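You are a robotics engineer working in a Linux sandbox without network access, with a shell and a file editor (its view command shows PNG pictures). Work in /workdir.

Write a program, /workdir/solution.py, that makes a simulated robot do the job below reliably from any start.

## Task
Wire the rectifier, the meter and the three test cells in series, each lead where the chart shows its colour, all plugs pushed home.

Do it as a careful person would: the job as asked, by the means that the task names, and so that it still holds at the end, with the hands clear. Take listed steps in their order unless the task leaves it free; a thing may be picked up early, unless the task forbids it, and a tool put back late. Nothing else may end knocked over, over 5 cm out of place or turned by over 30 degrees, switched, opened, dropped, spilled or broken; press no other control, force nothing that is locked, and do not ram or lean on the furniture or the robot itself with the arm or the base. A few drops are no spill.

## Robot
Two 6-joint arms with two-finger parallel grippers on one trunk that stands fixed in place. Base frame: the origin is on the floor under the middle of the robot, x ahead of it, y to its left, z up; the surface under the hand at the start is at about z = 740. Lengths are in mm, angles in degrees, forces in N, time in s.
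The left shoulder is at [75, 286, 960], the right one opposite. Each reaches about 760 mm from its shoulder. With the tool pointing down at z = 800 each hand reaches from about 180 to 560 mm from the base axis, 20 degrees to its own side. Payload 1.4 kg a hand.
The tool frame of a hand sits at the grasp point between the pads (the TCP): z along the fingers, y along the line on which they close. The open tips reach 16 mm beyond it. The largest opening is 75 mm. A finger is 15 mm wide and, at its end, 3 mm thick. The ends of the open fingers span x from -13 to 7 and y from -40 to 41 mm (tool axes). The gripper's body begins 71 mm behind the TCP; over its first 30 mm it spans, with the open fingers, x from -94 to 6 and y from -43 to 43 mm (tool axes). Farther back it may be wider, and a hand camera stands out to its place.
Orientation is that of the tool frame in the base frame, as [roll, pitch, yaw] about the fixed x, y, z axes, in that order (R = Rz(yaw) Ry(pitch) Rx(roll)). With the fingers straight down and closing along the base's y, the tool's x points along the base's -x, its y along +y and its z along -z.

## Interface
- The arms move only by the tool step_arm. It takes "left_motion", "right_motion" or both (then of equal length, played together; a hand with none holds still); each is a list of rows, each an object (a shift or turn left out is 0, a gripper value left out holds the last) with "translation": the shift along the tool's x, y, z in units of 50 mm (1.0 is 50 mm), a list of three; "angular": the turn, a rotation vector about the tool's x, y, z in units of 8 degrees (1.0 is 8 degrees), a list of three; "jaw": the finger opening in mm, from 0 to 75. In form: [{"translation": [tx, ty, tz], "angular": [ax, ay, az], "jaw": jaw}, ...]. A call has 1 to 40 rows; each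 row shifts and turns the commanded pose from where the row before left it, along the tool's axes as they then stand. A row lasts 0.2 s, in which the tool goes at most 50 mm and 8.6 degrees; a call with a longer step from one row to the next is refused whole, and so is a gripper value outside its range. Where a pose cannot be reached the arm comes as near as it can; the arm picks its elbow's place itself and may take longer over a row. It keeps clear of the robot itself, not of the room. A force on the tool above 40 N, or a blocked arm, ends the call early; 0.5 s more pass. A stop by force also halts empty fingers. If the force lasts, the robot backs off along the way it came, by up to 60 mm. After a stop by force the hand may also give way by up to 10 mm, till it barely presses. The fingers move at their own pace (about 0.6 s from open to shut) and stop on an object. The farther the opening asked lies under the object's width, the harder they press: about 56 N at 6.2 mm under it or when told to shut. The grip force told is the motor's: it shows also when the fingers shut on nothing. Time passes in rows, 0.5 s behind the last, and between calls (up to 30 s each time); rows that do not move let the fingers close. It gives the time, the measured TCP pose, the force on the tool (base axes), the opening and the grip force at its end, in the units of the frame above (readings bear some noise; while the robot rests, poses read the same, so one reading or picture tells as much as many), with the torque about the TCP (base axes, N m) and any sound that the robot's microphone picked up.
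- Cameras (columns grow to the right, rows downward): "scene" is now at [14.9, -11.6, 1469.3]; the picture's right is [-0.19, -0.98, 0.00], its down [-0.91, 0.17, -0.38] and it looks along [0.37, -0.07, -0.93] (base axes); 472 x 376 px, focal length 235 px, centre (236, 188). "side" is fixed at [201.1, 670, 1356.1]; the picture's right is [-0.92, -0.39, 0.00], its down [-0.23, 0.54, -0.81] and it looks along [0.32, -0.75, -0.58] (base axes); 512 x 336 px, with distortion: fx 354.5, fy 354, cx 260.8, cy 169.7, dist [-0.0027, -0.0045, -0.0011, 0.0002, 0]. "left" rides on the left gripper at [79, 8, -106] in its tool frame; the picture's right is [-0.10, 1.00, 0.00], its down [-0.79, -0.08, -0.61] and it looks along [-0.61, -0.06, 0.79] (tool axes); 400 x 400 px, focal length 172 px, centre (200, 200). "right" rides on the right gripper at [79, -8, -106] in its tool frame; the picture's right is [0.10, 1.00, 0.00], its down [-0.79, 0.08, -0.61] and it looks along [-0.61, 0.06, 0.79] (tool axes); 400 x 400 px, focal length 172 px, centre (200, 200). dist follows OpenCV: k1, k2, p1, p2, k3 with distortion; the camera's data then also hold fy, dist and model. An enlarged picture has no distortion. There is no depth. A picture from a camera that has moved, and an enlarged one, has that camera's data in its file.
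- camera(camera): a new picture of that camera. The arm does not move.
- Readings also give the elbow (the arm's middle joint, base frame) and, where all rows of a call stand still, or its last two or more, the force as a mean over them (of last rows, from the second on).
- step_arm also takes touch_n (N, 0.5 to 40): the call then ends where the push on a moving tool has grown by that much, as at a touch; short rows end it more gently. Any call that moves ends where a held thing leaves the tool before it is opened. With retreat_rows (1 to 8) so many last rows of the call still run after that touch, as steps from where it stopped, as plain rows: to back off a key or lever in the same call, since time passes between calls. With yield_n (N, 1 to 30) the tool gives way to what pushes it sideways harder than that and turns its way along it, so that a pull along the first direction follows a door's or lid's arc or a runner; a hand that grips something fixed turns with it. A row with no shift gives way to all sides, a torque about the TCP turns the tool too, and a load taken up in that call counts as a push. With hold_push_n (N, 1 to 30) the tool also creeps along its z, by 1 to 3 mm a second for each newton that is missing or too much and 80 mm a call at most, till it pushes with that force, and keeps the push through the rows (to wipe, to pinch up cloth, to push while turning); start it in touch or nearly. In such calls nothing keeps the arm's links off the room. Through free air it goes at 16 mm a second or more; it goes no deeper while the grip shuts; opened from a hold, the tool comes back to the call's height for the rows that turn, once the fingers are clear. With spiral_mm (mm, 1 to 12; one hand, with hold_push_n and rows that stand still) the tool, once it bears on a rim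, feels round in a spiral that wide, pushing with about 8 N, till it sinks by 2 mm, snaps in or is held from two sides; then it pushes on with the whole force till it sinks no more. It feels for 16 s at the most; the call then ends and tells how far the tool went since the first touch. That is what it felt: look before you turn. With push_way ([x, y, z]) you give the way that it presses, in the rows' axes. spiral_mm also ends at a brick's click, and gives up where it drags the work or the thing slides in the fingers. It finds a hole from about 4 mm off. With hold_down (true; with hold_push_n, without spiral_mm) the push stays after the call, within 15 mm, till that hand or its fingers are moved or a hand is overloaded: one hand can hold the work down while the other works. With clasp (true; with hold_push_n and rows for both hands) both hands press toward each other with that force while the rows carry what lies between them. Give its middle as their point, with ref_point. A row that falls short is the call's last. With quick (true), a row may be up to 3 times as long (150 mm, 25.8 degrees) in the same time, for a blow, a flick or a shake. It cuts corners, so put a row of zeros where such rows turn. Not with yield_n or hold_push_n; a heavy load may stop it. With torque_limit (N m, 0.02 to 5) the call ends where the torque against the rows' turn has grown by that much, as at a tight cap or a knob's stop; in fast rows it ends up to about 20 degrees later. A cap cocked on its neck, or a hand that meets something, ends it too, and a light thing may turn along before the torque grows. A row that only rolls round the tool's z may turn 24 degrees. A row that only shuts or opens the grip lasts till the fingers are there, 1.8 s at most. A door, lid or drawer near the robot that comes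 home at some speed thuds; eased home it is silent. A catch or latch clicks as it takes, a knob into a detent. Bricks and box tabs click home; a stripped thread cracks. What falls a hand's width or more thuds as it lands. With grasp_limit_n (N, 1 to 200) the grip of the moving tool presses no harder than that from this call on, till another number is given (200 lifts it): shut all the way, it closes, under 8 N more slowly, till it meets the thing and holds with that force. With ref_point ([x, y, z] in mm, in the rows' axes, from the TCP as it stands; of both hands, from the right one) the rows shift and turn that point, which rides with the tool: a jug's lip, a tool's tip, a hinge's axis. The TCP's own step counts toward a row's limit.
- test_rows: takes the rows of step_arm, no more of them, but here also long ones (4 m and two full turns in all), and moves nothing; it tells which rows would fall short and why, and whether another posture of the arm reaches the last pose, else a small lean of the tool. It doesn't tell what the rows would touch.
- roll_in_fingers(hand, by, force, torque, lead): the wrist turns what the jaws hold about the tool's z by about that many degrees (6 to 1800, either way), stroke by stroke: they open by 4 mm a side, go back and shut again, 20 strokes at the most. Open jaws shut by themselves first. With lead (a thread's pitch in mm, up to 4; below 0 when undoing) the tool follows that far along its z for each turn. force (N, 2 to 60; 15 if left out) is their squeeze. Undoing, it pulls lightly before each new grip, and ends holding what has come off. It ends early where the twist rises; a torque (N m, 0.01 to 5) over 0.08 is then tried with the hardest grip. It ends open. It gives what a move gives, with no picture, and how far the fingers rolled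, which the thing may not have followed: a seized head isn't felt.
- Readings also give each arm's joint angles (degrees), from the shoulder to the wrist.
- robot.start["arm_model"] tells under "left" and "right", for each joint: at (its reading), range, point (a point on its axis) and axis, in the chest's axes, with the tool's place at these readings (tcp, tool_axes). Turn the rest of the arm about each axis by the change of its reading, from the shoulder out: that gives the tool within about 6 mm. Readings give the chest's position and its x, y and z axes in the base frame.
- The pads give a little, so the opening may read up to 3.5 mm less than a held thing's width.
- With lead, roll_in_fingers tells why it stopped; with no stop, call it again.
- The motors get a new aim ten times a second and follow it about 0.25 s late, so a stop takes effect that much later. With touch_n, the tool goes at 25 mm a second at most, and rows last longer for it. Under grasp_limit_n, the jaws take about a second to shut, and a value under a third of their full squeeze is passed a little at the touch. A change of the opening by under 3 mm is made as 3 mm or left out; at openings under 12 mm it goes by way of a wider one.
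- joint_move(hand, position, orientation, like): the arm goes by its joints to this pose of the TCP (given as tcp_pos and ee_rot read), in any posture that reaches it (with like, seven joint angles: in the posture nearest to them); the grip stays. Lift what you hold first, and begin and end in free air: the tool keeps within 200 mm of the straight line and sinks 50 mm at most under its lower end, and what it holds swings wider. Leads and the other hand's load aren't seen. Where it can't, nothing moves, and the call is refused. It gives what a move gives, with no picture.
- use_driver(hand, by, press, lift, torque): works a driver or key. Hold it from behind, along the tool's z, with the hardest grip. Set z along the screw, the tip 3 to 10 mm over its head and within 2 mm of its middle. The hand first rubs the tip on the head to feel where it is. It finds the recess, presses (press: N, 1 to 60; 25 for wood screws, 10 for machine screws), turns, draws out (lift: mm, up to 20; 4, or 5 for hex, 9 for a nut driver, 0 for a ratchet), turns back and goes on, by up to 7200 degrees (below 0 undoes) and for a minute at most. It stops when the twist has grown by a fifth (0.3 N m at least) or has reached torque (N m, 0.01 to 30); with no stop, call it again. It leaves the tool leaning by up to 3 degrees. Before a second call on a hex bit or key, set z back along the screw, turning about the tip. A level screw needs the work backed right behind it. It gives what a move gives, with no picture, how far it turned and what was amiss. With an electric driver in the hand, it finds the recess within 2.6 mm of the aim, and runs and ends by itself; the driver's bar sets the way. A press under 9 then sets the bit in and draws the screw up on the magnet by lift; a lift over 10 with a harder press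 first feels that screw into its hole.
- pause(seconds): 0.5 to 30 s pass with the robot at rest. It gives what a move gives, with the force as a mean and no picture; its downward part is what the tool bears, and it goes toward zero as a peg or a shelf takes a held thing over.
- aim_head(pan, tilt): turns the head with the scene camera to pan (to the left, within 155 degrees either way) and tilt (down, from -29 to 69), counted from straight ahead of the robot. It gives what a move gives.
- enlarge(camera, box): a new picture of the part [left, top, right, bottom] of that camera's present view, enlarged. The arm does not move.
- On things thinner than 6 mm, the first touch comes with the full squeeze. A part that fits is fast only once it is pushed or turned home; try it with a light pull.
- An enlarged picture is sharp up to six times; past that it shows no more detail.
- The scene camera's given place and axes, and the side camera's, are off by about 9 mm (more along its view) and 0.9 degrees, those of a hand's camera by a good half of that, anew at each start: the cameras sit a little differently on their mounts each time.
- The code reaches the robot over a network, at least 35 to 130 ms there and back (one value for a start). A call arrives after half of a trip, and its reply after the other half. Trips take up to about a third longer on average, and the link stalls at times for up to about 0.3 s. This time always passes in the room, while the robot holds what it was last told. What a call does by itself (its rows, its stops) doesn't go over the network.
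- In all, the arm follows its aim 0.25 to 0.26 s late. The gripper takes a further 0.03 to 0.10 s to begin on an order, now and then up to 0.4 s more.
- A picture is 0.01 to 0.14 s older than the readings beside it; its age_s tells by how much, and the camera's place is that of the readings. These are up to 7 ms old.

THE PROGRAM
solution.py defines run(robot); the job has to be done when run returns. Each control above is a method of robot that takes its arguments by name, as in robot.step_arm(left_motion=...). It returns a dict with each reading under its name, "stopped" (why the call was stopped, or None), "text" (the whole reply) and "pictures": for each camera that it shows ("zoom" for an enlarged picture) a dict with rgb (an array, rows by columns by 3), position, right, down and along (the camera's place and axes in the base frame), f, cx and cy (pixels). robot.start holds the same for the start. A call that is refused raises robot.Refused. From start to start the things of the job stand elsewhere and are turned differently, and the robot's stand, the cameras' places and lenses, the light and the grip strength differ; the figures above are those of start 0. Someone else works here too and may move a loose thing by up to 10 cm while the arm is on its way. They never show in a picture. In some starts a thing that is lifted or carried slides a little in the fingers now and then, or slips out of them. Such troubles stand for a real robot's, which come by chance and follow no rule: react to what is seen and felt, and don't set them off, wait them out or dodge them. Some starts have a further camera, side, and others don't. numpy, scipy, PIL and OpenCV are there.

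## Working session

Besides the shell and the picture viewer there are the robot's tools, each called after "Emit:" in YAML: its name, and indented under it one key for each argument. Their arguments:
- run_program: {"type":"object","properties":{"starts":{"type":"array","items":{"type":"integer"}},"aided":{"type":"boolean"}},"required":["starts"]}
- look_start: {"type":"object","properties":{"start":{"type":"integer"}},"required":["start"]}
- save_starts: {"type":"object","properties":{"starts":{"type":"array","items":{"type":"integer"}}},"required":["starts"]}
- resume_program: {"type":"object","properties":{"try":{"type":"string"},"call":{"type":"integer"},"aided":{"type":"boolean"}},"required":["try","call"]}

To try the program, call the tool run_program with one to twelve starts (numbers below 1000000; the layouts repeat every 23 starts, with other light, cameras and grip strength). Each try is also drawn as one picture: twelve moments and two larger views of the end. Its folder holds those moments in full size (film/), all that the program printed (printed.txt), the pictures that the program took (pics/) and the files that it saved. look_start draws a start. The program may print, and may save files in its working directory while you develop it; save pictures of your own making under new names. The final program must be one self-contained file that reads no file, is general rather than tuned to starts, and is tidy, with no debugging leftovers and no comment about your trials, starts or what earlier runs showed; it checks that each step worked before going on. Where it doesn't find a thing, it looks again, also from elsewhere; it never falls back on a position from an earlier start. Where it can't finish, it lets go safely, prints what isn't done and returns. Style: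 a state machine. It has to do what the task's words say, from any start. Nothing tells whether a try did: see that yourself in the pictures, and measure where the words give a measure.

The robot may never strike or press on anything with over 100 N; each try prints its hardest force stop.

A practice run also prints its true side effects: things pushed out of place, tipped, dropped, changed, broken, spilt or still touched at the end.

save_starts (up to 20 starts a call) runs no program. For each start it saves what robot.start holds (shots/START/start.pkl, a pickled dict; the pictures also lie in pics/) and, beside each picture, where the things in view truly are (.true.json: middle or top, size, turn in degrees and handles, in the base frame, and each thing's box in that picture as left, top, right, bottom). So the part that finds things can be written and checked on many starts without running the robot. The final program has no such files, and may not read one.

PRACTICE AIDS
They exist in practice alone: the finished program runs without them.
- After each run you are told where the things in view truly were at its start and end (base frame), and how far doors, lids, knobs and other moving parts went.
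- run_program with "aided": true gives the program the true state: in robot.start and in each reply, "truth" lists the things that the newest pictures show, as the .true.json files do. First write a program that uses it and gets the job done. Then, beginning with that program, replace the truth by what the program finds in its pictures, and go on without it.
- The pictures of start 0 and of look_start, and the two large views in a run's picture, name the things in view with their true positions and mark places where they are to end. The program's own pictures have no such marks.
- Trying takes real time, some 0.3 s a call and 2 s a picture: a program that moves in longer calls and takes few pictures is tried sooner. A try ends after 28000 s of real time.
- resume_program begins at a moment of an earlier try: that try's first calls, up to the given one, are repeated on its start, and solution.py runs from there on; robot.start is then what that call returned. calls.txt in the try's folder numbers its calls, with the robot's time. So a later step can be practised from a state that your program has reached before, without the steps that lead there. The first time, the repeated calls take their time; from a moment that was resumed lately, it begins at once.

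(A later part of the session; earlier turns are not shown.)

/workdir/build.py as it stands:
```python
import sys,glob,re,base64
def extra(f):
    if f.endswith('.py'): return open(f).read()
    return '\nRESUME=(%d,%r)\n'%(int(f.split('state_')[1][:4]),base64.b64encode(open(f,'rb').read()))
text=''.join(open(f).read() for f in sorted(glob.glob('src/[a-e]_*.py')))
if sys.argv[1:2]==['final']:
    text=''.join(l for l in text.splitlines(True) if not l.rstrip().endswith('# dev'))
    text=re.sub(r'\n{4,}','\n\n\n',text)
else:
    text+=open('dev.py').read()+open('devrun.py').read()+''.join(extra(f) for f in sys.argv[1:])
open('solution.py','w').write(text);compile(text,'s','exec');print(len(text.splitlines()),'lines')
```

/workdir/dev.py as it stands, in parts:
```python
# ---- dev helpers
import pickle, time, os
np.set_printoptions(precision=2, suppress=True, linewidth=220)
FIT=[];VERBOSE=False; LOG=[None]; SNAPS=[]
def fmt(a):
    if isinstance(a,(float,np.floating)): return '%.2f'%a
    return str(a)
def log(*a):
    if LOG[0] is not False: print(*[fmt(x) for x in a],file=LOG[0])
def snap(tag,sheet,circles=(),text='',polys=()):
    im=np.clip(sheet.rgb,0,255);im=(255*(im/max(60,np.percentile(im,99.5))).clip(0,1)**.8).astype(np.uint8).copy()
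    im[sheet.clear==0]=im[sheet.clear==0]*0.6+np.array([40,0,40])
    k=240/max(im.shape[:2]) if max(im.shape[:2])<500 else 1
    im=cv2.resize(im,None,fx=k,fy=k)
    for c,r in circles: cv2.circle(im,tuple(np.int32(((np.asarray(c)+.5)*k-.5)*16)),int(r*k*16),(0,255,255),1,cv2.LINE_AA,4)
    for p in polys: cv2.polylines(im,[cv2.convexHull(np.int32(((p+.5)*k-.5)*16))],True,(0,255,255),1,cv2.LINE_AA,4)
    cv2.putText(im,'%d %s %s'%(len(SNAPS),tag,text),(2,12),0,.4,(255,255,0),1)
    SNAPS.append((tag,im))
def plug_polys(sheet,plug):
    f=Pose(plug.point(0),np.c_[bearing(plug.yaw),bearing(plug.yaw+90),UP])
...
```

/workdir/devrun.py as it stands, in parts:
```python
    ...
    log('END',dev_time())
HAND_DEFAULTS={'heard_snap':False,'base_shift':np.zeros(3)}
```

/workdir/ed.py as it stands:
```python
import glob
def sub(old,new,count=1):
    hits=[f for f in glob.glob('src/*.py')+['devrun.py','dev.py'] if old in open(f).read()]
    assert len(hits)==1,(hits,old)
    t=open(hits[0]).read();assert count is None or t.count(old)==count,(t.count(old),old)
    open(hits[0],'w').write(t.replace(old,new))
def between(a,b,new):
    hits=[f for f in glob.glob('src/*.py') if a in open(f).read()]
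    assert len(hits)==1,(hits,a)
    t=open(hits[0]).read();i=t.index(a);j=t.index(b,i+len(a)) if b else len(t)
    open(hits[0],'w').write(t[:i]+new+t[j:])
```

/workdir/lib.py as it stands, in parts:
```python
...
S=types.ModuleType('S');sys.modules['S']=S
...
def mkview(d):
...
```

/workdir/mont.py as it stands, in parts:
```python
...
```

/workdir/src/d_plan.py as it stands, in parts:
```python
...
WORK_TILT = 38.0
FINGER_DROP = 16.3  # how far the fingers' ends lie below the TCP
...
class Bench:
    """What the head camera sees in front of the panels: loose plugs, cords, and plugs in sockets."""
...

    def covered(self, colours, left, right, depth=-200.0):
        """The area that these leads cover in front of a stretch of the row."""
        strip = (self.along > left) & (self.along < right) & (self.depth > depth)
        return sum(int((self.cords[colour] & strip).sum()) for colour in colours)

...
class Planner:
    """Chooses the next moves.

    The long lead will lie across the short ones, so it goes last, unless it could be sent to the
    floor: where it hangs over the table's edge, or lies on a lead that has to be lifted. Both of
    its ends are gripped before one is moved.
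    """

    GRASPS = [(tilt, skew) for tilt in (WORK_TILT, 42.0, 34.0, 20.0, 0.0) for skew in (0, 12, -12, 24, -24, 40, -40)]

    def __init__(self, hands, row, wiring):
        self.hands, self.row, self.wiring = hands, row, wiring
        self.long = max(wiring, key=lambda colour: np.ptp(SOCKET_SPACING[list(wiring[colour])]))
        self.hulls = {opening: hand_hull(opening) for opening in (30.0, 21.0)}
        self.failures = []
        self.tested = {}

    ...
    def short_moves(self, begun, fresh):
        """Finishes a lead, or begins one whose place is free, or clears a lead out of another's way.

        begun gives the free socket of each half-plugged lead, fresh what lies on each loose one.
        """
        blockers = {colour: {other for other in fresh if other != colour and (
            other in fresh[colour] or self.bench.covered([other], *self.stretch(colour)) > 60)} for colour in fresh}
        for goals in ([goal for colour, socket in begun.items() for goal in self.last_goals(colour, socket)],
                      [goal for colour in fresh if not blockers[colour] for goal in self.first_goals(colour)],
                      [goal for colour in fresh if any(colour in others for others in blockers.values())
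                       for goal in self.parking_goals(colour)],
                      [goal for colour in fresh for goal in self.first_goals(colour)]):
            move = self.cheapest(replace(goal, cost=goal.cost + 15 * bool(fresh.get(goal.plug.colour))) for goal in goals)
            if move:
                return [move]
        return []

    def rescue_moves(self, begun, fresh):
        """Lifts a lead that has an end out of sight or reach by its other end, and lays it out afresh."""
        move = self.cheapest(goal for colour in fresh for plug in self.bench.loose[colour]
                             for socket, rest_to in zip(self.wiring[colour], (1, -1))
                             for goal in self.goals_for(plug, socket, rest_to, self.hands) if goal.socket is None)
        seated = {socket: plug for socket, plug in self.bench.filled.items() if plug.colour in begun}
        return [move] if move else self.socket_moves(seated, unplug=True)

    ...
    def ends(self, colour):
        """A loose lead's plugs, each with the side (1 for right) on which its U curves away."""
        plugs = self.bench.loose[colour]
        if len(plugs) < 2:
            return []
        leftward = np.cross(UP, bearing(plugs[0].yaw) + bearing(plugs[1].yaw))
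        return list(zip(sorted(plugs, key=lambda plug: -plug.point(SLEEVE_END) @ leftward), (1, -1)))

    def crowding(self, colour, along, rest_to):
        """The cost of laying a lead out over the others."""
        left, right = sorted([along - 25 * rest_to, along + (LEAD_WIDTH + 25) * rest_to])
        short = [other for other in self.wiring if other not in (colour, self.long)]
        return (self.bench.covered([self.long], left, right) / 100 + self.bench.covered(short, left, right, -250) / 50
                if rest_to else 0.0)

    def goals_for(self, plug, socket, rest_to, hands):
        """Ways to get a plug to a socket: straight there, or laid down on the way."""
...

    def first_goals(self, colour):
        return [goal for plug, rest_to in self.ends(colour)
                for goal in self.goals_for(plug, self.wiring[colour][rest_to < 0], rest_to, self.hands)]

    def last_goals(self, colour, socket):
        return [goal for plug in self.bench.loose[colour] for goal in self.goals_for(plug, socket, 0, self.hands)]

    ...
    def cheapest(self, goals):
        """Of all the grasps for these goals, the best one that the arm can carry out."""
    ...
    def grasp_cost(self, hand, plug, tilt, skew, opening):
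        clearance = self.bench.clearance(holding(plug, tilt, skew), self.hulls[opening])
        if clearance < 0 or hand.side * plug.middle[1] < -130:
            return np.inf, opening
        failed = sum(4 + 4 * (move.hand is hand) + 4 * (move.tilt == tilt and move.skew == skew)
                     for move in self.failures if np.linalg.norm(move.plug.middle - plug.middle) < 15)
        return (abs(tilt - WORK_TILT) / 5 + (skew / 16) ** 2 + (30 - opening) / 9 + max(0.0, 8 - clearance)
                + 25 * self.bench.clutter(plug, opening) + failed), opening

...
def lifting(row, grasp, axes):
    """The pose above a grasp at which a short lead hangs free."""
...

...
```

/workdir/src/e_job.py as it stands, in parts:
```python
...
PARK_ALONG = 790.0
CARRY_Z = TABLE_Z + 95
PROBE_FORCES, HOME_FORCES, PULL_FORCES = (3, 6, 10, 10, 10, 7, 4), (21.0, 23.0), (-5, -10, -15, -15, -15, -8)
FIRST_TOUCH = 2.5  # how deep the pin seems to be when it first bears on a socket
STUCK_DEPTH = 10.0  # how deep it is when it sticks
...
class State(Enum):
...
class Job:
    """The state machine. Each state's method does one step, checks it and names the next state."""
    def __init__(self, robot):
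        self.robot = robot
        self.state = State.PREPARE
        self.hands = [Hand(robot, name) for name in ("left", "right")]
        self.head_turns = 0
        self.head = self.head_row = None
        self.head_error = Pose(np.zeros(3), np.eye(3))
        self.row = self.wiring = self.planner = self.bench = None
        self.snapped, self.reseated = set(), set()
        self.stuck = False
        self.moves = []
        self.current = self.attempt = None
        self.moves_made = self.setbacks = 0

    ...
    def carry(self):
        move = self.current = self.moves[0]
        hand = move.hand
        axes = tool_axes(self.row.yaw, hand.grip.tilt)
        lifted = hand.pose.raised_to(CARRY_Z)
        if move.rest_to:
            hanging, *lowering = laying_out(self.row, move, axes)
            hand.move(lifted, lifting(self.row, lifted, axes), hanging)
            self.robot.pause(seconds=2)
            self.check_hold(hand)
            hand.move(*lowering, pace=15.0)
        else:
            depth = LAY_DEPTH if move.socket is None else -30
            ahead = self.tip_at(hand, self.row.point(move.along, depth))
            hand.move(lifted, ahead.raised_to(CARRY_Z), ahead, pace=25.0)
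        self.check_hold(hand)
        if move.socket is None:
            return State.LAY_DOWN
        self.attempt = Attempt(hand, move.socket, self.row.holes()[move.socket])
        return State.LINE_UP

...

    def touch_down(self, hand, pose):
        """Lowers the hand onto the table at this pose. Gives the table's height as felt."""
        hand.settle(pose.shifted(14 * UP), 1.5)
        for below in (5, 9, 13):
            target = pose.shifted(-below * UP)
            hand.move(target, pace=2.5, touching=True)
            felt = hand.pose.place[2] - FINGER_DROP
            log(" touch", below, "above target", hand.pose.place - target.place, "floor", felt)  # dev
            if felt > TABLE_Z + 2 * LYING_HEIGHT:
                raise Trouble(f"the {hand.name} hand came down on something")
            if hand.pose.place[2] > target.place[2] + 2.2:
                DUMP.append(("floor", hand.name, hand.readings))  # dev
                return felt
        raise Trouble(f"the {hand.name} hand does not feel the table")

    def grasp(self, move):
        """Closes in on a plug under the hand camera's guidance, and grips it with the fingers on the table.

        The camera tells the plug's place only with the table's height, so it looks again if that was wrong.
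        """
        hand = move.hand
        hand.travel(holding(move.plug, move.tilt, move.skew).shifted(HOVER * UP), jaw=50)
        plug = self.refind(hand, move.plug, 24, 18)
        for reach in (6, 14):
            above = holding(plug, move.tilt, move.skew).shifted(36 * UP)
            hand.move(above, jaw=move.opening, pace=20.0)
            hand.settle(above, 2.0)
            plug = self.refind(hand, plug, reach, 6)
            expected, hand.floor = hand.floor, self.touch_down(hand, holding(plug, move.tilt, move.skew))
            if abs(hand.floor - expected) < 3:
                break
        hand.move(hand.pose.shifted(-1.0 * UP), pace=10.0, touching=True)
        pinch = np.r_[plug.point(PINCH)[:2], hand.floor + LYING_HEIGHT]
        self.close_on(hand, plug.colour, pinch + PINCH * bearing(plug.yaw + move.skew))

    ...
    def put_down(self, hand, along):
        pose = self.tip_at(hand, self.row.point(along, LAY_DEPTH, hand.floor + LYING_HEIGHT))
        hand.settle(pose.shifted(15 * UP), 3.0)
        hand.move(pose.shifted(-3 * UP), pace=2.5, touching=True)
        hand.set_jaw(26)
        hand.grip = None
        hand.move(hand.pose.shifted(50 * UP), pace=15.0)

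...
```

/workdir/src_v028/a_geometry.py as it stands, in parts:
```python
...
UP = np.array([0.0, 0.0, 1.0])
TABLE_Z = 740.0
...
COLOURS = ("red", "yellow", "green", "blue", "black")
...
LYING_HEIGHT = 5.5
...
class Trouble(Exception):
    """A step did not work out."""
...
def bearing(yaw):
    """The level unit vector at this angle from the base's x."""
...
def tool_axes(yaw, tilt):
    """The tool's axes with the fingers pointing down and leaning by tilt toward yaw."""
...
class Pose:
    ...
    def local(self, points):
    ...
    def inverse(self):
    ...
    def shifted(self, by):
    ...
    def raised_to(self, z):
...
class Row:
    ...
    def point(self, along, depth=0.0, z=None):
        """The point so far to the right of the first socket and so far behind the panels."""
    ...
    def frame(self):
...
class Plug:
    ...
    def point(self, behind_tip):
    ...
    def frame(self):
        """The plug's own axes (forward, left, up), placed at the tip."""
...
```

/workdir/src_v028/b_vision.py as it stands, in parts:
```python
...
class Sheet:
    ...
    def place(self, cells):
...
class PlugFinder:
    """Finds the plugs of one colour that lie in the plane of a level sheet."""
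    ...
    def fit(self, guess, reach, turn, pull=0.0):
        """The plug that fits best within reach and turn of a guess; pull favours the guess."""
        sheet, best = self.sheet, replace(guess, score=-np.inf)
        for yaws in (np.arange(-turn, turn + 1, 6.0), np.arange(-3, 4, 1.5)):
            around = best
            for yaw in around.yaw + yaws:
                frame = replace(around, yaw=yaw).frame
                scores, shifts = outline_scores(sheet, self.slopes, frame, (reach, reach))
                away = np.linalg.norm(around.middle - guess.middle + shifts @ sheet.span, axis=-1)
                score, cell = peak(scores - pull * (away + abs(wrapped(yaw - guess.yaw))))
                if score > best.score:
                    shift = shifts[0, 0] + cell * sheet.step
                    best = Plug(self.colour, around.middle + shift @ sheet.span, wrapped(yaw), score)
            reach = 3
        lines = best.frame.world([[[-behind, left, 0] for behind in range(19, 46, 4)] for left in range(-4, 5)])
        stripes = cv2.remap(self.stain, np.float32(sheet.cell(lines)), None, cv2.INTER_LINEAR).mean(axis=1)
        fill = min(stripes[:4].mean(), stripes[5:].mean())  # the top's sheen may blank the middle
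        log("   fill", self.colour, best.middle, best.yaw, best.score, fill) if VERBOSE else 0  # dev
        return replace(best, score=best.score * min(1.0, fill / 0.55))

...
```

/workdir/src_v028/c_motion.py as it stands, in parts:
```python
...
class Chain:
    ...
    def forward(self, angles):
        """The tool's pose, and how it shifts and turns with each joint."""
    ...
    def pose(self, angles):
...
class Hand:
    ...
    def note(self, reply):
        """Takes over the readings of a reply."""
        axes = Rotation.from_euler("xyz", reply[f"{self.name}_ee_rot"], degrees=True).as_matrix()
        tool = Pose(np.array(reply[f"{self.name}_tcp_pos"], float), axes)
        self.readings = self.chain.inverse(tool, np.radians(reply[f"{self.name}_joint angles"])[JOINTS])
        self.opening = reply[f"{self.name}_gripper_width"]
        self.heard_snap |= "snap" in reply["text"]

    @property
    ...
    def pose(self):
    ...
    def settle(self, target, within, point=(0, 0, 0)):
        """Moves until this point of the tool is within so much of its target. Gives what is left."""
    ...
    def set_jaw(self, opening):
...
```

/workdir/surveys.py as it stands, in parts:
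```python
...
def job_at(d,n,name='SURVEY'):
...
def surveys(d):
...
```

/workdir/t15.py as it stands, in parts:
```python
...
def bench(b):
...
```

```bash
cd /workdir; python3 - <<'E'
import cv2,numpy as np
ims=[]
for n in (76,81,84,140,141,146,154,160):
    im=cv2.imread('runs/029_start80/s%03d_bench.jpg'%n)
    c=im[:300,720:1140].copy();cv2.putText(c,str(n),(5,290),0,.7,(0,0,255),2);ims.append(c)
cv2.imwrite('v/a.png',np.vstack([np.hstack(ims[:4]),np.hstack(ims[4:])]))
E
sed -n '/plan right blue from 8/,$p' runs/029_start80/log.txt | grep '^ fit_grip\|^ grip\|^ refind' | sed 's/np.float[0-9]*//g' | cut -c1-130
```

```text
 grip Grip(colour='blue', tip=array([-25.62,  -0.  ,  34.36]), tilt=(37.905385331124485)) 9.80
 refind shift [6.3  7.79 0.  ] yaw -21.00 score 0.40 | true-est [ 1.7 -5.1  3.8] dyaw 82 tilt 69 estpitch 0
 refind shift [ 0.87 -5.11  0.  ] yaw 9.00 score 0.35 | true-est [-2.5 -2.8  3.8] dyaw 73 tilt 69 estpitch 0
 grip Grip(colour='blue', tip=array([-21.56,   0.  ,  32.23]), tilt=(38.96879157277344)) 10.10
 fit_grip [-0.   -0.25  4.35] tilt 38.97 38.37 score 0.51 | true-est [-4.   2.1  0.1] dyaw 83 tilt 70 estpitch 1
 fit_grip [-0.52 -0.1  -2.64] tilt 38.37 48.57 score 0.63 | true-est [-3.8  1.1 -1.9] dyaw 84 tilt 70 estpitch -10
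 refind shift [-1.73  3.73  0.  ] yaw -9.00 score 0.61 | true-est [ 0.4 -0.9  1.5] dyaw 41 tilt 74 estpitch 0
 refind shift [-1.48 -0.55  0.  ] yaw 0.00 score 0.64 | true-est [ 1.9 -0.3  1.5] dyaw 41 tilt 74 estpitch 0
 grip Grip(colour='blue', tip=array([-25.38,  -0.  ,  34.4 ]), tilt=(38.18852325432491)) 10.30
 fit_grip [ 3.24  0.   -2.83] tilt 38.19 50.49 score 0.75 | true-est [-1.8  1.3 -1.2] dyaw 68 tilt 74 estpitch -12
 refind shift [-1.05  0.56  0.  ] yaw 0.00 score 0.85 | true-est [ 0.8  0.  -1. ] dyaw 180 tilt 90 estpitch 0
 refind shift [-0.81  0.09  0.  ] yaw 0.00 score 0.84 | true-est [ 1.7  0.  -1. ] dyaw 180 tilt 90 estpitch 0
 grip Grip(colour='blue', tip=array([-25.1 ,   0.  ,  34.04]), tilt=(38.14356217410672)) 10.40
 fit_grip [ 1.    0.   -0.15] tilt 38.14 38.74 score 0.83 | true-est [ 0.   1.5 -0.6] dyaw -180 tilt 90 estpitch -1
 grip Grip(colour='blue', tip=array([-26.15,  -0.  ,  34.26]), tilt=(38.08341717178452)) 10.40
 refind shift [-1.36  2.03  0.  ] yaw -4.50 score 0.72 | true-est [ 0.6 -0.8  1. ] dyaw 10 tilt 80 estpitch 0
 refind shift [-1.53 -0.05  0.  ] yaw 0.00 score 0.69 | true-est [ 2.2 -0.6  1. ] dyaw 10 tilt 80 estpitch 0
 grip Grip(colour='blue', tip=array([-26.62,  -0.  ,  35.29]), tilt=(37.3836863446747)) 9.80
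 fit_grip [-4.62  0.   -1.95] tilt 37.38 48.48 score 0.78 | true-est [ 6.6  0.3 -2.6] dyaw 9 tilt 81 estpitch -11
 refind shift [-0.54  3.2   0.  ] yaw -9.00 score 0.67 | true-est [-0.1 -1.6  1.3] dyaw 15 tilt 79 estpitch 0
 refind shift [-0.72 -0.95  0.  ] yaw 3.00 score 0.63 | true-est [ 0.8 -0.9  1.3] dyaw 12 tilt 79 estpitch 0
 grip Grip(colour='blue', tip=array([-27.25,  -0.  ,  35.28]), tilt=(37.78604416795151)) 9.80
 fit_grip [-1.69  0.   -3.89] tilt 37.79 49.49 score 0.66 | true-est [ 0.4  1.1 -1. ] dyaw 11 tilt 79 estpitch -12
 refind shift [-1.18  1.54  0.  ] yaw -6.00 score 0.70 | true-est [ 1.  -0.1  0.9] dyaw 12 tilt 78 estpitch 0
 refind shift [-2.09 -1.09  0.  ] yaw 6.00 score 0.65 | true-est [3.2 0.4 0.9] dyaw 6 tilt 78 estpitch 0
 grip Grip(colour='blue', tip=array([-24.86,   0.  ,  34.48]), tilt=(38.30155029435651)) 9.80
 fit_grip [-0.69  0.   -2.69] tilt 38.30 50.00 score 0.68 | true-est [ 3.2  0.8 -0.7] dyaw 11 tilt 79 estpitch -12
 refind shift [-2.48  2.81  0.  ] yaw -6.00 score 0.66 | true-est [ 1.7 -1.4  1. ] dyaw 12 tilt 78 estpitch 0
 refind shift [-0.37 -0.87  0.  ] yaw 0.00 score 0.67 | true-est [ 2.1 -0.6  1. ] dyaw 12 tilt 78 estpitch 0
 grip Grip(colour='blue', tip=array([-24.66,   0.  ,  37.19]), tilt=(41.8172946683777)) 9.80
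 fit_grip [-1.55  0.25 -2.01] tilt 41.82 52.32 score 0.73 | true-est [ 3.   1.4 -1.5] dyaw 12 tilt 78 estpitch -11
 refind shift [-0.34  2.17  0.  ] yaw -6.00 score 0.71 | true-est [ 0.2 -1.   1.3] dyaw 12 tilt 78 estpitch 0
 refind shift [-1.5  -0.22  0.  ] yaw 0.00 score 0.68 | true-est [ 1.7 -0.9  1.3] dyaw 12 tilt 78 estpitch 0
 grip Grip(colour='blue', tip=array([-27.46,  -0.  ,  32.44]), tilt=(34.3997263636392)) 10.00
 fit_grip [ 4.38  0.   -5.55] tilt 34.40 45.50 score 0.75 | true-est [-4.7  1.2  1.7] dyaw 12 tilt 78 estpitch -11
 grip Grip(colour='blue', tip=array([-24.85,  -0.  ,  31.39]), tilt=(34.30213033453982)) 9.80
```

View /workdir/v/a.png

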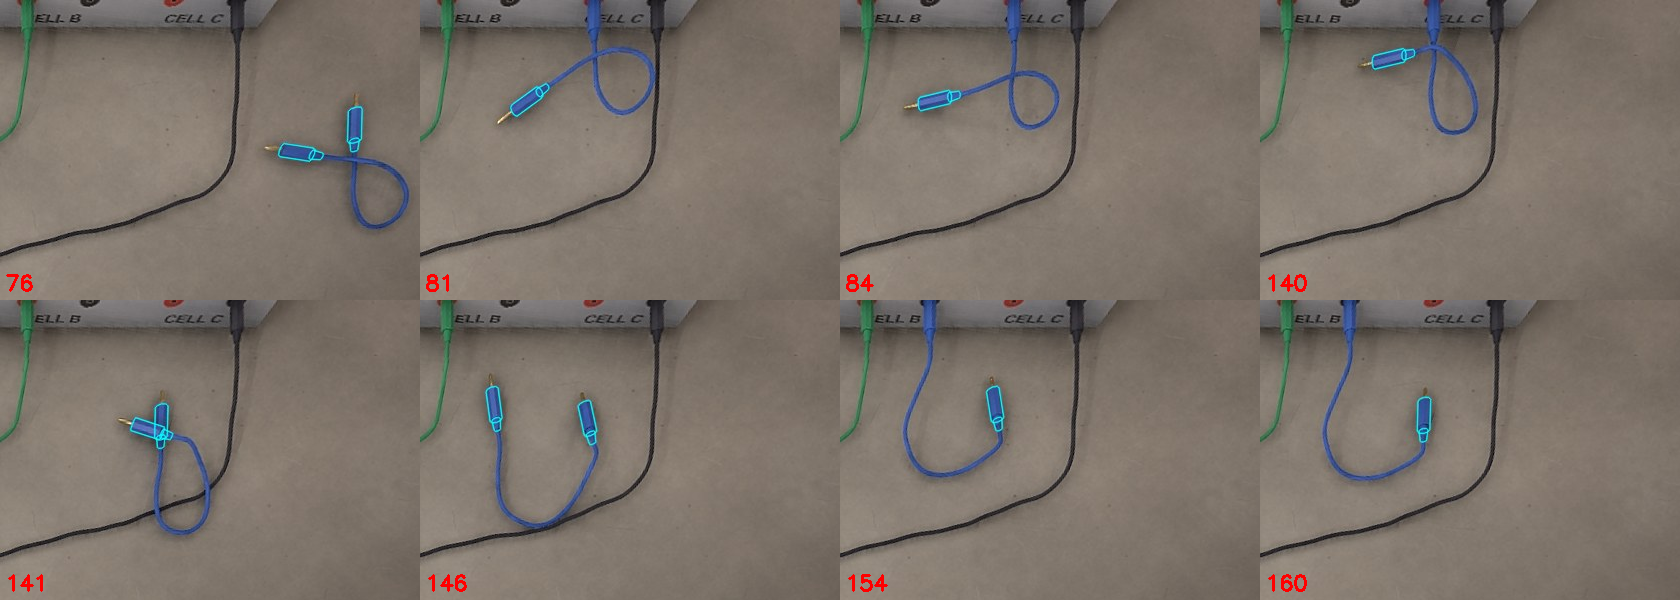

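```bash
cd /workdir; grep -v '^  move\|^  test' runs/029_start80/log.txt | sed -n '/== SURVEY/,$p' | sed 's/np.float[0-9]*//g' | awk '{ if ($1=="bench") print "bench ..." substr($0,length($0)-75); else print substr($0,1,150)}' | head -24; ls runs/029_start80/s0[12]*; python3 mont.py v/a.png 1 1 runs/029_start80/s019_bench.jpg runs/029_start80/s023_bench.jpg
```

```text
== SURVEY call 74 real 114 sim 86 snap 19
bench ...-2, 0.84) ('black', [691, -243], -46, 0.87) ('black', [9, -192], 28, (0.67))
== PLAN call 77 real 124 sim 86 snap 20
 on table 0.37
plan left black [   9. -192.] 28 -> 0.00 0 rest 0 0 cost 0.00 tilt 38.00 skew 0 jaw 30.00
plan right black [ 691. -243.] -46 -> 685.00 9 rest 0 0 cost 0.00 tilt 38.00 skew 0 jaw 30.00
== PICK call 81 real 129 sim 86 snap 20
 refind shift [1.59 1.13 0.  ] yaw 0.00 score 0.25 | true-est [-2.1 -1.3 -1.5] dyaw 0 tilt 90 estpitch 0
TROUBLE PICK the black plug is not where it was
== RECOVER call 83 real 131 sim 96 snap 21
== SURVEY call 86 real 135 sim 102 snap 21
bench ...0, 0.84) ('black', [691, -243], -46, 0.87) ('black', [10, -192], 28, (0.68))
== PLAN call 89 real 144 sim 102 snap 22
 on table 0.38
plan left black [  10. -192.] 28 -> 0.00 0 rest 0 0 cost 8.56 tilt 38.00 skew 12 jaw 30.00
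plan right black [ 691. -243.] -46 -> 685.00 9 rest 0 0 cost 0.00 tilt 38.00 skew 0 jaw 30.00
== PICK call 90 real 148 sim 102 snap 22
 refind shift [1.41 2.53 0.  ] yaw 0.00 score 0.54 | true-est [-1.3 -2.4 -1.5] dyaw 0 tilt 90 estpitch 0
 refind shift [1.43 0.49 0.  ] yaw 0.00 score 0.73 | true-est [-2.3 -3.5 -1.5] dyaw 0 tilt 90 estpitch 0
 touch 5 above target [-0.12  0.38  7.89] floor 744.89
 grip Grip(colour='black', tip=array([-24.71,   0.  ,  34.56]), tilt=(38.92487709456587)) 10.20
 refind shift [ 0.85 -0.26  0.  ] yaw 0.00 score 0.86 | true-est [-0.2  0.8 -1.5] dyaw 0 tilt 90 estpitch 0
 refind shift [ 0.79 -1.09  0.  ] yaw 0.00 score 0.85 | true-est [ 0.1  2.1 -1.5] dyaw 0 tilt 90 estpitch 0
  !! right [] stopped in row 7 (right hand): the force on the tool passed its limit at 40 N (the readings are from after the stop); the commanded pose
runs/029_start80/s010_sockets.jpg
runs/029_start80/s011_sockets.jpg
runs/029_start80/s012_sockets.jpg
runs/029_start80/s013_sockets.jpg
runs/029_start80/s014_sockets.jpg
runs/029_start80/s015_sockets.jpg
runs/029_start80/s016_sockets.jpg
runs/029_start80/s017_sockets.jpg
runs/029_start80/s018_sockets.jpg
runs/029_start80/s019_bench.jpg
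runs/029_start80/s020_plug.jpg
runs/029_start80/s021_bench.jpg
runs/029_start80/s022_plug.jpg
runs/029_start80/s023_plug.jpg
runs/029_start80/s024_plug.jpg
runs/029_start80/s025_plug.jpg
runs/029_start80/s026_bench.jpg
runs/029_start80/s027_plug.jpg
runs/029_start80/s028_plug.jpg
runs/029_start80/s029_plug.jpgTraceback (most recent call last):
  File "/workdir/mont.py", line 16, in <module>
    mont(sys.argv[4:],sys.argv[1],int(sys.argv[2]),float(sys.argv[3]))
    ~~~~^^^^^^^^^^^^^^^^^^^^^^^^^^^^^^^^^^^^^^^^^^^^^^^^^^^^^^^^^^^^^^
  File "/workdir/mont.py", line 4, in mont
    ims=[Image.open(f).convert('RGB') if isinstance(f,str) else Image.fromarray(f) for f in files]
         ~~~~~~~~~~^^^
    fp = builtins.open(filename, "rb")
FileNotFoundError: [Errno 2] No such file or directory: 'runs/029_start80/s023_bench.jpg'
```

```bash
cd /workdir; python3 mont.py v/a.png 4 1.5 runs/029_start80/s020_plug.jpg runs/029_start80/s022_plug.jpg runs/029_start80/s023_plug.jpg runs/029_start80/s024_plug.jpg; cat t27.py; for d in runs/02[489]_*; do grep -h '^ refind' $d/log.txt | awk -v d=$d '{for(i=1;i<=NF;i++) if($i=="score" && $(i+1)<0.55) printf "%s:%s ", substr(d,6), $(i+1)}'; done; echo
```

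```text
import re,glob,sys,numpy as np
L=[];n={}
for d in sorted(sum([glob.glob('runs/'+a+'*') for a in sys.argv[1:]],[])):
    if '022_start27' in d: continue
    fs=sorted(glob.glob(d+'/s*_plug.jpg'));k=0
    for l in open(d+'/log.txt'):
        if l.startswith(' refind'):
            s=float(re.search(r'score (\S+)',l).group(1))
            if s<.62: L.append((s,fs[k]))
            k+=1;n[d]=k
print(sum(n.values()),len(L));print(*['%.2f %s'%(s,f[5:]) for s,f in sorted(L)],sep=', ')
open('v/low.txt','w').write(' '.join(f for s,f in sorted(L)[:16]))
024_start47:0.44 024_start47:0.48 024_start47:0.37 024_start47:0.34 028_start67:0.41 029_start80:0.25 029_start80:0.54 029_start80:0.39 029_start80:0.00 029_start80:0.36 029_start80:0.53 029_start80:0.40 029_start80:0.35 029_start81:0.47 029_start81:0.46 
```

View /workdir/v/a.png

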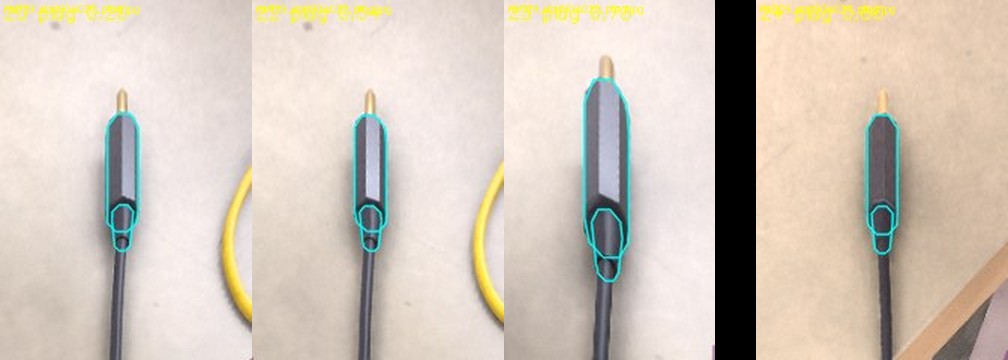

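```bash
cd /workdir; ls runs/029_start84/state_0[01]*; cat > x_d.py <<'E'

_dr=dev_reply
def dev_reply(hand,reply):
    _dr(hand,reply);log('   F',hand.name,reply[hand.name+'_ft_force'],reply[hand.name+'_ft_torque'],'z %.1f'%hand.pose.place[2],'w',hand.opening)
def _pick(self):
    for k in range(4):
        for move in self.moves:
            hand=move.hand
            try: self.grasp(move)
            except Trouble as t: log('TROUBLE',t)
            hand.set_jaw(30);hand.grip=None
            hand.move(hand.pose.shifted(60*UP))
    return State.DONE
Job.pick=_pick
E
f=$(ls runs/029_start84/state_*_PICK.pkl | head -1); echo $f; python3 build.py $f x_d.py
```

```text
runs/029_start84/state_0074_SURVEY.pkl
runs/029_start84/state_0081_PICK.pkl
runs/029_start84/state_0103_RECOVER.pkl
runs/029_start84/state_0108_SURVEY.pkl
runs/029_start84/state_0113_PICK.pkl
runs/029_start84/state_0131_CARRY.pkl
runs/029_start84/state_0134_RECOVER.pkl
runs/029_start84/state_0138_SURVEY.pkl
runs/029_start84/state_0143_PICK.pkl
runs/029_start84/state_0161_CARRY.pkl
runs/029_start84/state_0162_LINE_UP.pkl
runs/029_start84/state_0182_CARRY.pkl
runs/029_start84/state_0183_LINE_UP.pkl
runs/029_start84/state_0081_PICK.pkl
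1691 lines
```

Emit:
resume_program:
  try: "029_start84"
  call: 81
  aided: true

```text
start 84: the program ran to its end; ended at 191 s after 90 calls; force stops 0; side effects: none; picture: runs/030_start84/film.png
truly, at the start (base frame, mm): red lead middle [311.0, 2.0, 743.0]; red plug middle [358.0, 78.0, 746.0], turned -58.0 degrees; red plug middle [401.0, 11.0, 746.0], turned -58.0 degrees; yellow lead middle [415.0, 73.0, 743.0]; yellow plug middle [495.0, 113.0, 746.0], turned -90.0 degrees; yellow plug middle [496.0, 33.0, 746.0], turned -90.0 degrees; green lead middle [406.0, -341.0, 743.0]; green plug middle [492.0, -316.0, 746.0], turned -100.0 degrees; green plug middle [478.0, -395.0, 746.0], turned -100.0 degrees; blue lead middle [348.0, -192.0, 743.0]; blue plug middle [405.0, -123.0, 746.0], turned -67.0 degrees; blue plug middle [437.0, -197.0, 746.0], turned -66.0 degrees; black lead middle [246.0, -67.0, 640.0]; black plug middle [376.0, -398.0, 746.0], turned -112.0 degrees; black plug middle [343.0, 271.0, 746.0], turned -69.0 degrees
truly, at the end (base frame, mm): red lead middle [311.0, 2.0, 743.0]; red plug middle [358.0, 78.0, 746.0], turned -58.0 degrees; red plug middle [401.0, 11.0, 746.0], turned -58.0 degrees; yellow lead middle [415.0, 73.0, 743.0]; yellow plug middle [495.0, 113.0, 746.0], turned -90.0 degrees; yellow plug middle [496.0, 33.0, 746.0], turned -90.0 degrees; green lead middle [406.0, -341.0, 743.0]; green plug middle [492.0, -316.0, 746.0], turned -100.0 degrees; green plug middle [478.0, -395.0, 746.0], turned -100.0 degrees; blue lead middle [348.0, -192.0, 743.0]; blue plug middle [405.0, -123.0, 746.0], turned -67.0 degrees; blue plug middle [437.0, -197.0, 746.0], turned -66.0 degrees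; black lead middle [248.0, -67.0, 640.0]; black plug middle [375.0, -403.0, 746.0], turned -114.0 degrees; black plug middle [343.0, 278.0, 746.0], turned -65.0 degrees
```

```bash
cd /workdir; grep '^   F\|touch\|^ grip\|TROUBLE' runs/030_start84/log.txt | cut -c1-100 | head -48; grep -h '^ touch' runs/02[489]_*/log.txt | awk '{print $2}' | sort | uniq -c;  grep -h '^ touch' runs/02[489]_*/log.txt | sed 's/.*\[//; s/\].*//' | awk '{print int($3)}' | sort -n | uniq -c
```

```text
   F left [-0.3, 0.8, 1.8] [0.04, 0.04, -0.06] z 826.3 w 49.80
   F left [-0.1, -0.6, 1.1] [0.04, 0.0, 0.04] z 795.0 w 30.00
   F left [-0.1, -0.7, 0.7] [0.03, 0.0, 0.04] z 772.1 w 30.00
   F left [-14.4, -4.5, 27.9] [0.36, 0.14, 0.31] z 763.7 w 30.00
 touch 5 above target [-1.1   0.83 10.44] floor 747.44
   F left [-0.3, -0.3, -2.2] [-0.02, -0.02, -0.02] z 794.2 w 30.00
   F left [0.1, 1.0, 1.5] [-0.02, 0.05, -0.07] z 777.2 w 30.00
   F left [0.0, 0.6, 0.7] [-0.03, 0.04, -0.06] z 777.3 w 30.00
   F left [-7.6, -1.1, 18.7] [0.22, 0.12, 0.18] z 764.6 w 30.00
 touch 5 above target [0.66 0.29 5.85] floor 748.29
   F left [-2.6, -1.2, 6.5] [0.07, 0.1, 0.04] z 764.8 w 30.00
   F left [-2.3, -0.1, 2.9] [0.12, 0.0, 0.01] z 765.3 w 9.90
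 grip Grip(colour='black', tip=array([-23.73,  -0.  ,  34.12]), tilt=np.float64(39.20474117778307)) 
   F left [-1.4, -0.6, 3.0] [0.07, 0.03, 0.02] z 765.1 w 30.00
   F left [0.7, 0.7, -2.6] [-0.03, -0.07, -0.05] z 826.7 w 30.00
   F right [0.3, -1.4, 1.4] [0.06, 0.02, 0.04] z 826.0 w 49.80
   F right [-0.1, 0.7, 1.5] [0.02, 0.02, -0.05] z 793.6 w 29.60
   F right [-0.9, 0.9, 1.7] [0.0, 0.05, -0.07] z 771.4 w 29.60
   F right [1.0, -0.1, -0.5] [0.0, 0.0, 0.01] z 772.6 w 29.60
   F right [-8.4, 2.5, 18.2] [0.1, 0.25, 0.02] z 759.4 w 29.60
 touch 5 above target [-1.81  0.51  6.07] floor 743.07
   F right [-0.6, 0.3, 5.4] [0.01, 0.19, 0.01] z 760.3 w 29.60
   F right [-1.5, 1.1, 3.7] [0.0, 0.04, -0.03] z 760.3 w 9.90
 grip Grip(colour='black', tip=array([-26.48,   0.  ,  36.02]), tilt=np.float64(38.52714071487657)) 
   F right [-3.9, 0.9, 4.7] [0.1, -0.03, 0.05] z 760.4 w 29.60
   F right [0.5, -0.1, -1.4] [0.0, -0.02, 0.01] z 820.3 w 29.60
   F left [-1.0, -0.4, 0.5] [0.02, 0.02, 0.0] z 825.9 w 49.80
   F left [-0.7, -0.7, 1.5] [-0.01, 0.06, 0.0] z 799.8 w 30.00
   F left [-0.7, 0.0, 2.2] [-0.01, 0.03, 0.01] z 778.6 w 30.00
   F left [-7.3, -1.5, 16.8] [0.13, 0.05, 0.15] z 764.6 w 30.00
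 touch 5 above target [-1.37 -0.05  5.03] floor 748.32
   F left [-2.3, -2.0, 5.2] [0.12, 0.15, 0.06] z 764.9 w 30.00
   F left [-0.9, -0.3, 2.2] [0.08, 0.07, -0.03] z 764.9 w 9.90
 grip Grip(colour='black', tip=array([-26.36,  -0.  ,  35.14]), tilt=np.float64(38.50609350167425)) 
   F left [-0.8, -0.5, 1.9] [0.0, 0.0, 0.01] z 765.2 w 29.60
   F left [-1.9, 1.2, -0.5] [-0.02, -0.03, -0.01] z 825.5 w 29.60
   F right [-0.3, -0.1, 1.9] [0.03, 0.04, 0.07] z 828.0 w 49.80
   F right [-0.4, 0.1, 1.6] [0.0, 0.04, -0.02] z 794.7 w 29.60
   F right [0.0, 0.3, 1.0] [-0.01, 0.07, 0.02] z 772.5 w 29.60
   F right [-0.3, 0.6, 0.1] [-0.04, -0.03, -0.04] z 771.8 w 29.60
   F right [0.1, 0.3, -1.1] [0.03, 0.05, -0.02] z 773.3 w 29.60
   F right [-6.9, 3.2, 13.1] [-0.09, 0.23, -0.11] z 759.6 w 29.60
 touch 5 above target [-0.05 -0.83  5.19] floor 743.25
   F right [-3.5, 2.2, 6.3] [-0.08, 0.1, -0.09] z 760.1 w 29.60
   F right [-1.0, 0.2, 3.5] [0.01, 0.0, -0.04] z 760.6 w 9.90
 grip Grip(colour='black', tip=array([-23.71,   0.  ,  34.6 ]), tilt=np.float64(39.13796065332004)) 
   F right [-1.6, 0.8, 4.4] [0.08, 0.11, -0.03] z 760.5 w 29.60
   F right [3.4, -1.0, -1.0] [0.04, 0.09, 0.0] z 821.6 w 29.60
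    448 5
      8 9
      2 0
      5 1
     11 2
     47 3
    150 4
    169 5
     48 6
     14 7
      6 8
      3 10
      1 11
```

```bash
cd /workdir; python3 build.py; cat > t35.py <<'E'
from surveys import *
job=job_at('runs/029_start84',74)
for hand in job.hands[:1]:
    for x in (300,380,460,500):
        o=[]
        for y in (-100,50,200,350,480):
            for tilt in (38,):
                p=S.Pose(np.array([x,y,757.]),S.tool_axes(0,tilt));q=hand.chain.inverse(p,hand.chain.rest)
                if q is None: o.append('   -    ');continue
                J=hand.chain.forward(q)[1][:3];C=J@np.diag(1/S.STIFFNESS)@J.T
                o.append('%.1f/%.1f '%(1/C[2,2],np.linalg.inv(C)[2,2]))
        print(x,*o)
E
python3 t35.py; cat t16.py | head -40
```

```text
1675 lines
300 0.2/0.4  0.4/1.0  0.4/3.1  0.4/3.8  0.4/1.7 
380 0.2/0.4  0.3/0.8  0.3/1.6  0.3/1.8  0.3/1.1 
460 0.2/0.3  0.2/0.6  0.2/0.9  0.2/1.0  0.2/0.7 
500 0.1/0.3  0.2/0.5  0.2/0.7  0.2/0.8  0.2/0.6 
from t15 import *
import multiprocessing as mp
def one(b):
    views,row,sheet=bench(b);al,dp=row.measure(sheet.place(np.stack(np.meshgrid(np.arange(sheet.rgb.shape[1]),np.arange(sheet.rgb.shape[0])),-1)))
    allowed=((dp<-6)&(dp>-288)&(al>-235)&(al<935)).astype(np.uint8);o=[];hi=[]
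    for c in (sys.argv[1:] or S.COLOURS):
        for k,p in enumerate(S.PlugFinder(sheet,c,1.0).search(allowed)):
            if p.score<.72 or k>1: o.append('%s%d %.2f(%d,%d,%d)'%(c[:3],k,p.score,*row.measure(p.middle),p.yaw))
            else: hi.append(p.score)
    return b[0],len(hi),o
if __name__=='__main__':
  for n,h,o in mp.Pool(2).map(one,B):
    if o or (n[-2:]=='_7' or n[:3] in('014','012')) and h!=2*len(sys.argv[1:] or S.COLOURS): print(n,h,*o)
```

```bash
cd /workdir; grep -B8 -A12 '^TEXT' runs/029_start81/log.txt | tail -24 | cut -c1-700; grep -c '^TEXT' runs/02[2489]_*/log.txt | grep -v ':0'
```

```text
== PLAN call 129 real 207 sim 135 snap 26
 on table 0.26
--
 refind shift [-8.02  6.6   0.  ] yaw 4.50 score 0.70 | true-est [ 5.6  1.5 -8.5] dyaw 1 tilt 90 estpitch 0
  move left [294.45 133.47 779.27] err [ 0.28  1.53 -0.49] [0.08 0.12 0.11] sag [ 0.46 -0.76  0.77  0.35 -0.8   0.22] w 20.80
  move left [294.45 133.47 779.27] err [ 0.17  0.14 -0.9 ] [-0.02 -0.08  0.11] sag [ 0.52 -0.75  0.68  0.45 -0.85  0.24] w 20.80
  move left [294.45 133.47 760.27] err [0.32 0.23 3.32] [-0.14 -0.08 -0.28] sag [ 0.55 -0.79  0.65  0.56 -0.82  0.25] w 20.90
 touch 5 above target [0.32 0.23 3.32] floor 747.29
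  move left [294.77 133.7  762.59] err [0.2  0.2  1.09] [ 0.1 -0.   0. ] sag [ 0.55 -0.79  0.65  0.56 -0.82  0.25] w 20.80
 grip Grip(colour='red', tip=array([-25.42,  -0.  ,  33.35]), tilt=np.float64(37.916119128684066)) 9.90
== CARRY call 528 real 1242 sim 771 snap 76
TEXT right_elbow: [141.1, -403.0, 1200.0] / left joints allow a turn about the tool's z of: [0.0, -20.0] / chest position: [-0.1, -0.0, 959.9] / chest axes: [[1.0, 0.0, 0.0], [0.0, 1.0, 0.0], [0.0, 0.0, 1.0]] / head pan, tilt: [-7.9, 55.9]
TROUBLE CARRY the left arm falls short of its way
== RECOVER call 529 real 1246 sim 772 snap 76
  move left [386.2  163.72 813.1 ] err [ 0.3  -3.08  5.47] [-0.62  0.38 -0.07] sag [ 0.55 -0.79  0.65  0.56 -0.82  0.25] w 9.90
  move left [386.2  163.72 778.48] err [ 1.13 -1.91  2.41] [-0.4   0.28  0.09] sag [ 0.45 -0.43  0.7   0.34 -0.73  0.25] w 9.90
  move left [386.2  163.72 778.48] err [ 0.22 -1.41  1.41] [-0.26 -0.02  0.01] sag [ 0.42 -0.3   0.73  0.32 -0.66  0.24] w 9.90
  move left [386.2  163.72 760.48] err [ 0.59 -0.49  1.14] [-0.2  -0.02  0.09] sag [ 0.39 -0.21  0.79  0.2  -0.59  0.21] w 9.90
  move left [386.7  163.03 811.72] err [ 1.24 -2.5  -0.61] [-0.24 -0.    0.08] sag [ 0.39 -0.21  0.79  0.2  -0.59  0.21] w 25.90
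  move left [ 260.  460. 1000.] err [-0.36 -8.02 -1.94] [-1.11  0.96  0.29] sag [ 0.32 -0.36  0.93  0.22 -0.55  0.14] w 29.90
  rebase left [-0.43  1.18 -1.54  0.57  1.45 -0.72]
  move left [ 260.  460. 1000.] err [-0.47 -0.07 -0.44] [-0.11 -0.33 -0.32] sag [ 0.32 -0.36  0.93  0.22 -0.55  0.14] w 29.90
== SURVEY call 539 real 1277 sim 788 snap 76
 seat 5 0.75 -0.10 17.12
runs/029_start81/log.txt:2
```

```bash
cd /workdir; cat > p15.py <<'E'
from ed import *
sub('''        self.opening = reply[f"{self.name}_gripper_width"]
''','''        self.opening = reply[f"{self.name}_gripper_width"]
        self.support = reply[f"{self.name}_ft_force"][2]
''')
between('''    def touch_down(self''','''    def grasp(self''','''    def touch_down(self, hand, pose):
        """Lowers the hand onto the table at this pose, step by step. Gives the table's height as felt.

        Where the arm is stiff, the force tells of the touch early; elsewhere the hand only stays behind.
        """
        hand.settle(pose.shifted(14 * UP), 1.5)
        for below in (-1, 2, 5, 9, 13):
            target = pose.shifted(-below * UP)
            hand.move(target, pace=2.5, touching=True)
            felt = hand.pose.place[2] - FINGER_DROP
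            log(" touch", below, "above target", hand.pose.place - target.place, "floor", felt, "force", hand.support)  # dev
            if felt > TABLE_Z + 2.5 * LYING_HEIGHT:
                raise Trouble(f"the {hand.name} hand came down on something")
            if hand.pose.place[2] > target.place[2] + 2.2 and (below >= 5 or hand.support > 6):
                return felt
        raise Trouble(f"the {hand.name} hand does not feel the table")

''')
sub('''        hand.move(hand.pose.shifted(-1.0 * UP), pace=10.0, touching=True)
''','''        hand.move(hand.pose.shifted(0.3 * UP), pace=10.0, touching=True)
        log(" rest", hand.pose.place[2] - FINGER_DROP - hand.floor, "force", hand.support)  # dev
''')
sub('''        hand.move(pose.shifted(-3 * UP), pace=2.5, touching=True)
''','''        hand.move(pose, pace=2.5, touching=True)
        log(" put", hand.pose.place[2] - pose.place[2], "force", hand.support)  # dev
''')
sub('''    def covered(self, colours''','''    def bend(self, plug):
        """How far to the right of a loose plug its cord lies, where it is farthest behind it."""
        cord = plug.frame.local(self.sheet.place(np.argwhere(self.cords[plug.colour])[:, ::-1]))
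        forward, left, _ = cord[np.linalg.norm(cord, axis=1) < 220].T
        return -np.mean(left[forward <= np.percentile(forward, 12)]) if len(left) else 0.0

    def covered(self, colours''')
between('''        plugs = self.bench.loose[colour]
        if len(plugs) < 2:''','''    def crowding''','''        plugs = sorted(self.bench.loose[colour], key=self.bench.bend)
        return list(zip(plugs, (-1, 1))) if len(plugs) == 2 else []

''')
between('''        move = self.cheapest(goal for colour in fresh for plug''','''        seated =''','''        ends = [(plug, 1 if self.bench.bend(plug) > 0 else -1) for colour in fresh for plug in self.bench.loose[colour]]
        move = self.cheapest(goal for plug, rest_to in ends for goal in self.first_goals(plug, rest_to) if goal.socket is None)
''')
between('''    def first_goals(self''','''    def last_goals''','''    def first_goals(self, plug, rest_to):
        return self.goals_for(plug, self.wiring[plug.colour][rest_to < 0], rest_to, self.hands)

''')
sub('''[goal for colour in fresh if not blockers[colour] for goal in self.first_goals(colour)],''',
'''[goal for colour in fresh if not blockers[colour] for end in self.ends(colour)
                       for goal in self.first_goals(*end)],''')
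sub('''[goal for colour in fresh for goal in self.first_goals(colour)]):''','''[goal for colour in fresh for end in self.ends(colour) for goal in self.first_goals(*end)]):''')
sub('(WORK_TILT, 42.0, 34.0, 20.0, 0.0)','(WORK_TILT, 34.0, 42.0, 20.0, 0.0)')
sub('4 * (move.tilt == tilt and move.skew == skew)','3 * (move.tilt == tilt) + (move.skew == skew)')
sub('''        fill = min(stripes[:4].mean(), stripes[5:].mean())  # the top's sheen may blank the middle
''','''        fill = min(np.sort(half)[2:].mean() for half in (stripes[:4], stripes[5:]))  # sheen may blank a part
''')
sub('''        lifted = hand.pose.raised_to(CARRY_Z)
        if move.rest_to:''','''        lifted = hand.pose.raised_to(CARRY_Z)
        clear = lifted.shifted(max(0.0, TURNING_X - lifted.place[0]) * bearing(0))
        if move.rest_to:''')
sub('hand.move(lifted, lifting(self.row, lifted, axes), hanging)','hand.move(lifted, clear, lifting(self.row, lifted, axes), hanging)')
sub('hand.move(lifted, ahead.raised_to(CARRY_Z), ahead, pace=25.0)','hand.move(lifted, clear, ahead.raised_to(CARRY_Z), ahead, pace=25.0)')
sub('''CARRY_Z = TABLE_Z + 95
''','''CARRY_Z = TABLE_Z + 95
TURNING_X = 350.0  # from here on a hand can turn without meeting the trunk
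''')
sub("HAND_DEFAULTS={","HAND_DEFAULTS={'support':0.,")
E
python3 p15.py; python3 build.py
cat > t36.py <<'E'
from surveys import *
import multiprocessing as mp
def one(d):
    o=[];weak=1;strong=0;mb=99
    try:
      for n,(a,job,vs) in enumerate(surveys(d)):
        if '029' not in d and n not in (0,3,6): continue
        found={}
        s0=S.PlugFinder.search
        def search(self,allowed):
            r=s0(self,allowed);found[self.colour]=[p.score for p in r];return r
        S.PlugFinder.search=search
        b=S.Bench(vs,job.row,job.wiring,job.snapped,set(),[])
        S.PlugFinder.search=s0
        if b.standing or job.snapped-set(b.filled): o.append('%d:standing%s unseen%s'%(a,list(b.standing),job.snapped-set(b.filled)))
        for c,ss in found.items():
            k=len(set(job.wiring[c])-set(b.filled))
            if len(ss)<k or (ss[k-1]<.6) or (len(ss)>k and ss[k]>.45): o.append('%d:%s%d%s'%(a,c[:3],k,np.round(ss,2).tolist()))
        for c in S.COLOURS[:4]:
            ps=b.loose[c]
            if len(ps)==2:
                lw=np.cross(S.UP,S.bearing(ps[0].yaw)+S.bearing(ps[1].yaw))
                ps=sorted(ps,key=lambda p:-p.point(56)@lw);bs=[b.bend(p) for p in ps]
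                if bs[0]<15 or bs[1]>-15: o.append('%d:bend %s %s'%(a,c,np.round(bs).tolist()))
    except Exception as e: o.append(repr(e))
    return d[5:]+' '+' '.join(o[:14])
if __name__=='__main__':
    for l in mp.Pool(2).imap(one,sorted(glob.glob('runs/028_*'))+['runs/029_start80','runs/029_start81','runs/029_start83','runs/029_start79']): print(l,flush=True)
E
timeout 570 python3 t36.py
```

```text
1684 lines
028_start63 74:bla2[0.86, 0.85, 0.56, 0.49]
028_start65 74:bla2[0.86, 0.84, 0.6] 74:bend yellow [8.0, -72.0] 177:bend yellow [10.0, -72.0] 276:bend yellow [10.0, -70.0]
028_start67 207:yel2[0.64, 0.57]
028_start69 
028_start70 
028_start71 
028_start72 
028_start73 
028_start74 174:bla2[0.87, 0.58, 0.49]
028_start75 
028_start76 
028_start77 
029_start80 232:bend blue [-38.0, 38.0] 252:bend blue [-29.0, 24.0] 286:bend blue [-29.0, 24.0] 308:bend blue [-29.0, 24.0] 353:bend blue [-29.0, 24.0] 439:bend blue [-29.0, 24.0]
029_start81 74:gre2[0.550000011920929, 0.5099999904632568] 126:gre2[0.550000011920929, 0.5] 126:bla2[0.88, 0.57] 218:gre2[0.5400000214576721, 0.38999998569488525] 241:gre2[0.5400000214576721, 0.3799999952316284] 267:gre2[0.5400000214576721, 0.3700000047683716] 301:gre2[0.5400000214576721, 0.3499999940395355] 330:gre2[0.5299999713897705, 0.5099999904632568]
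029_start83 
029_start79 
```

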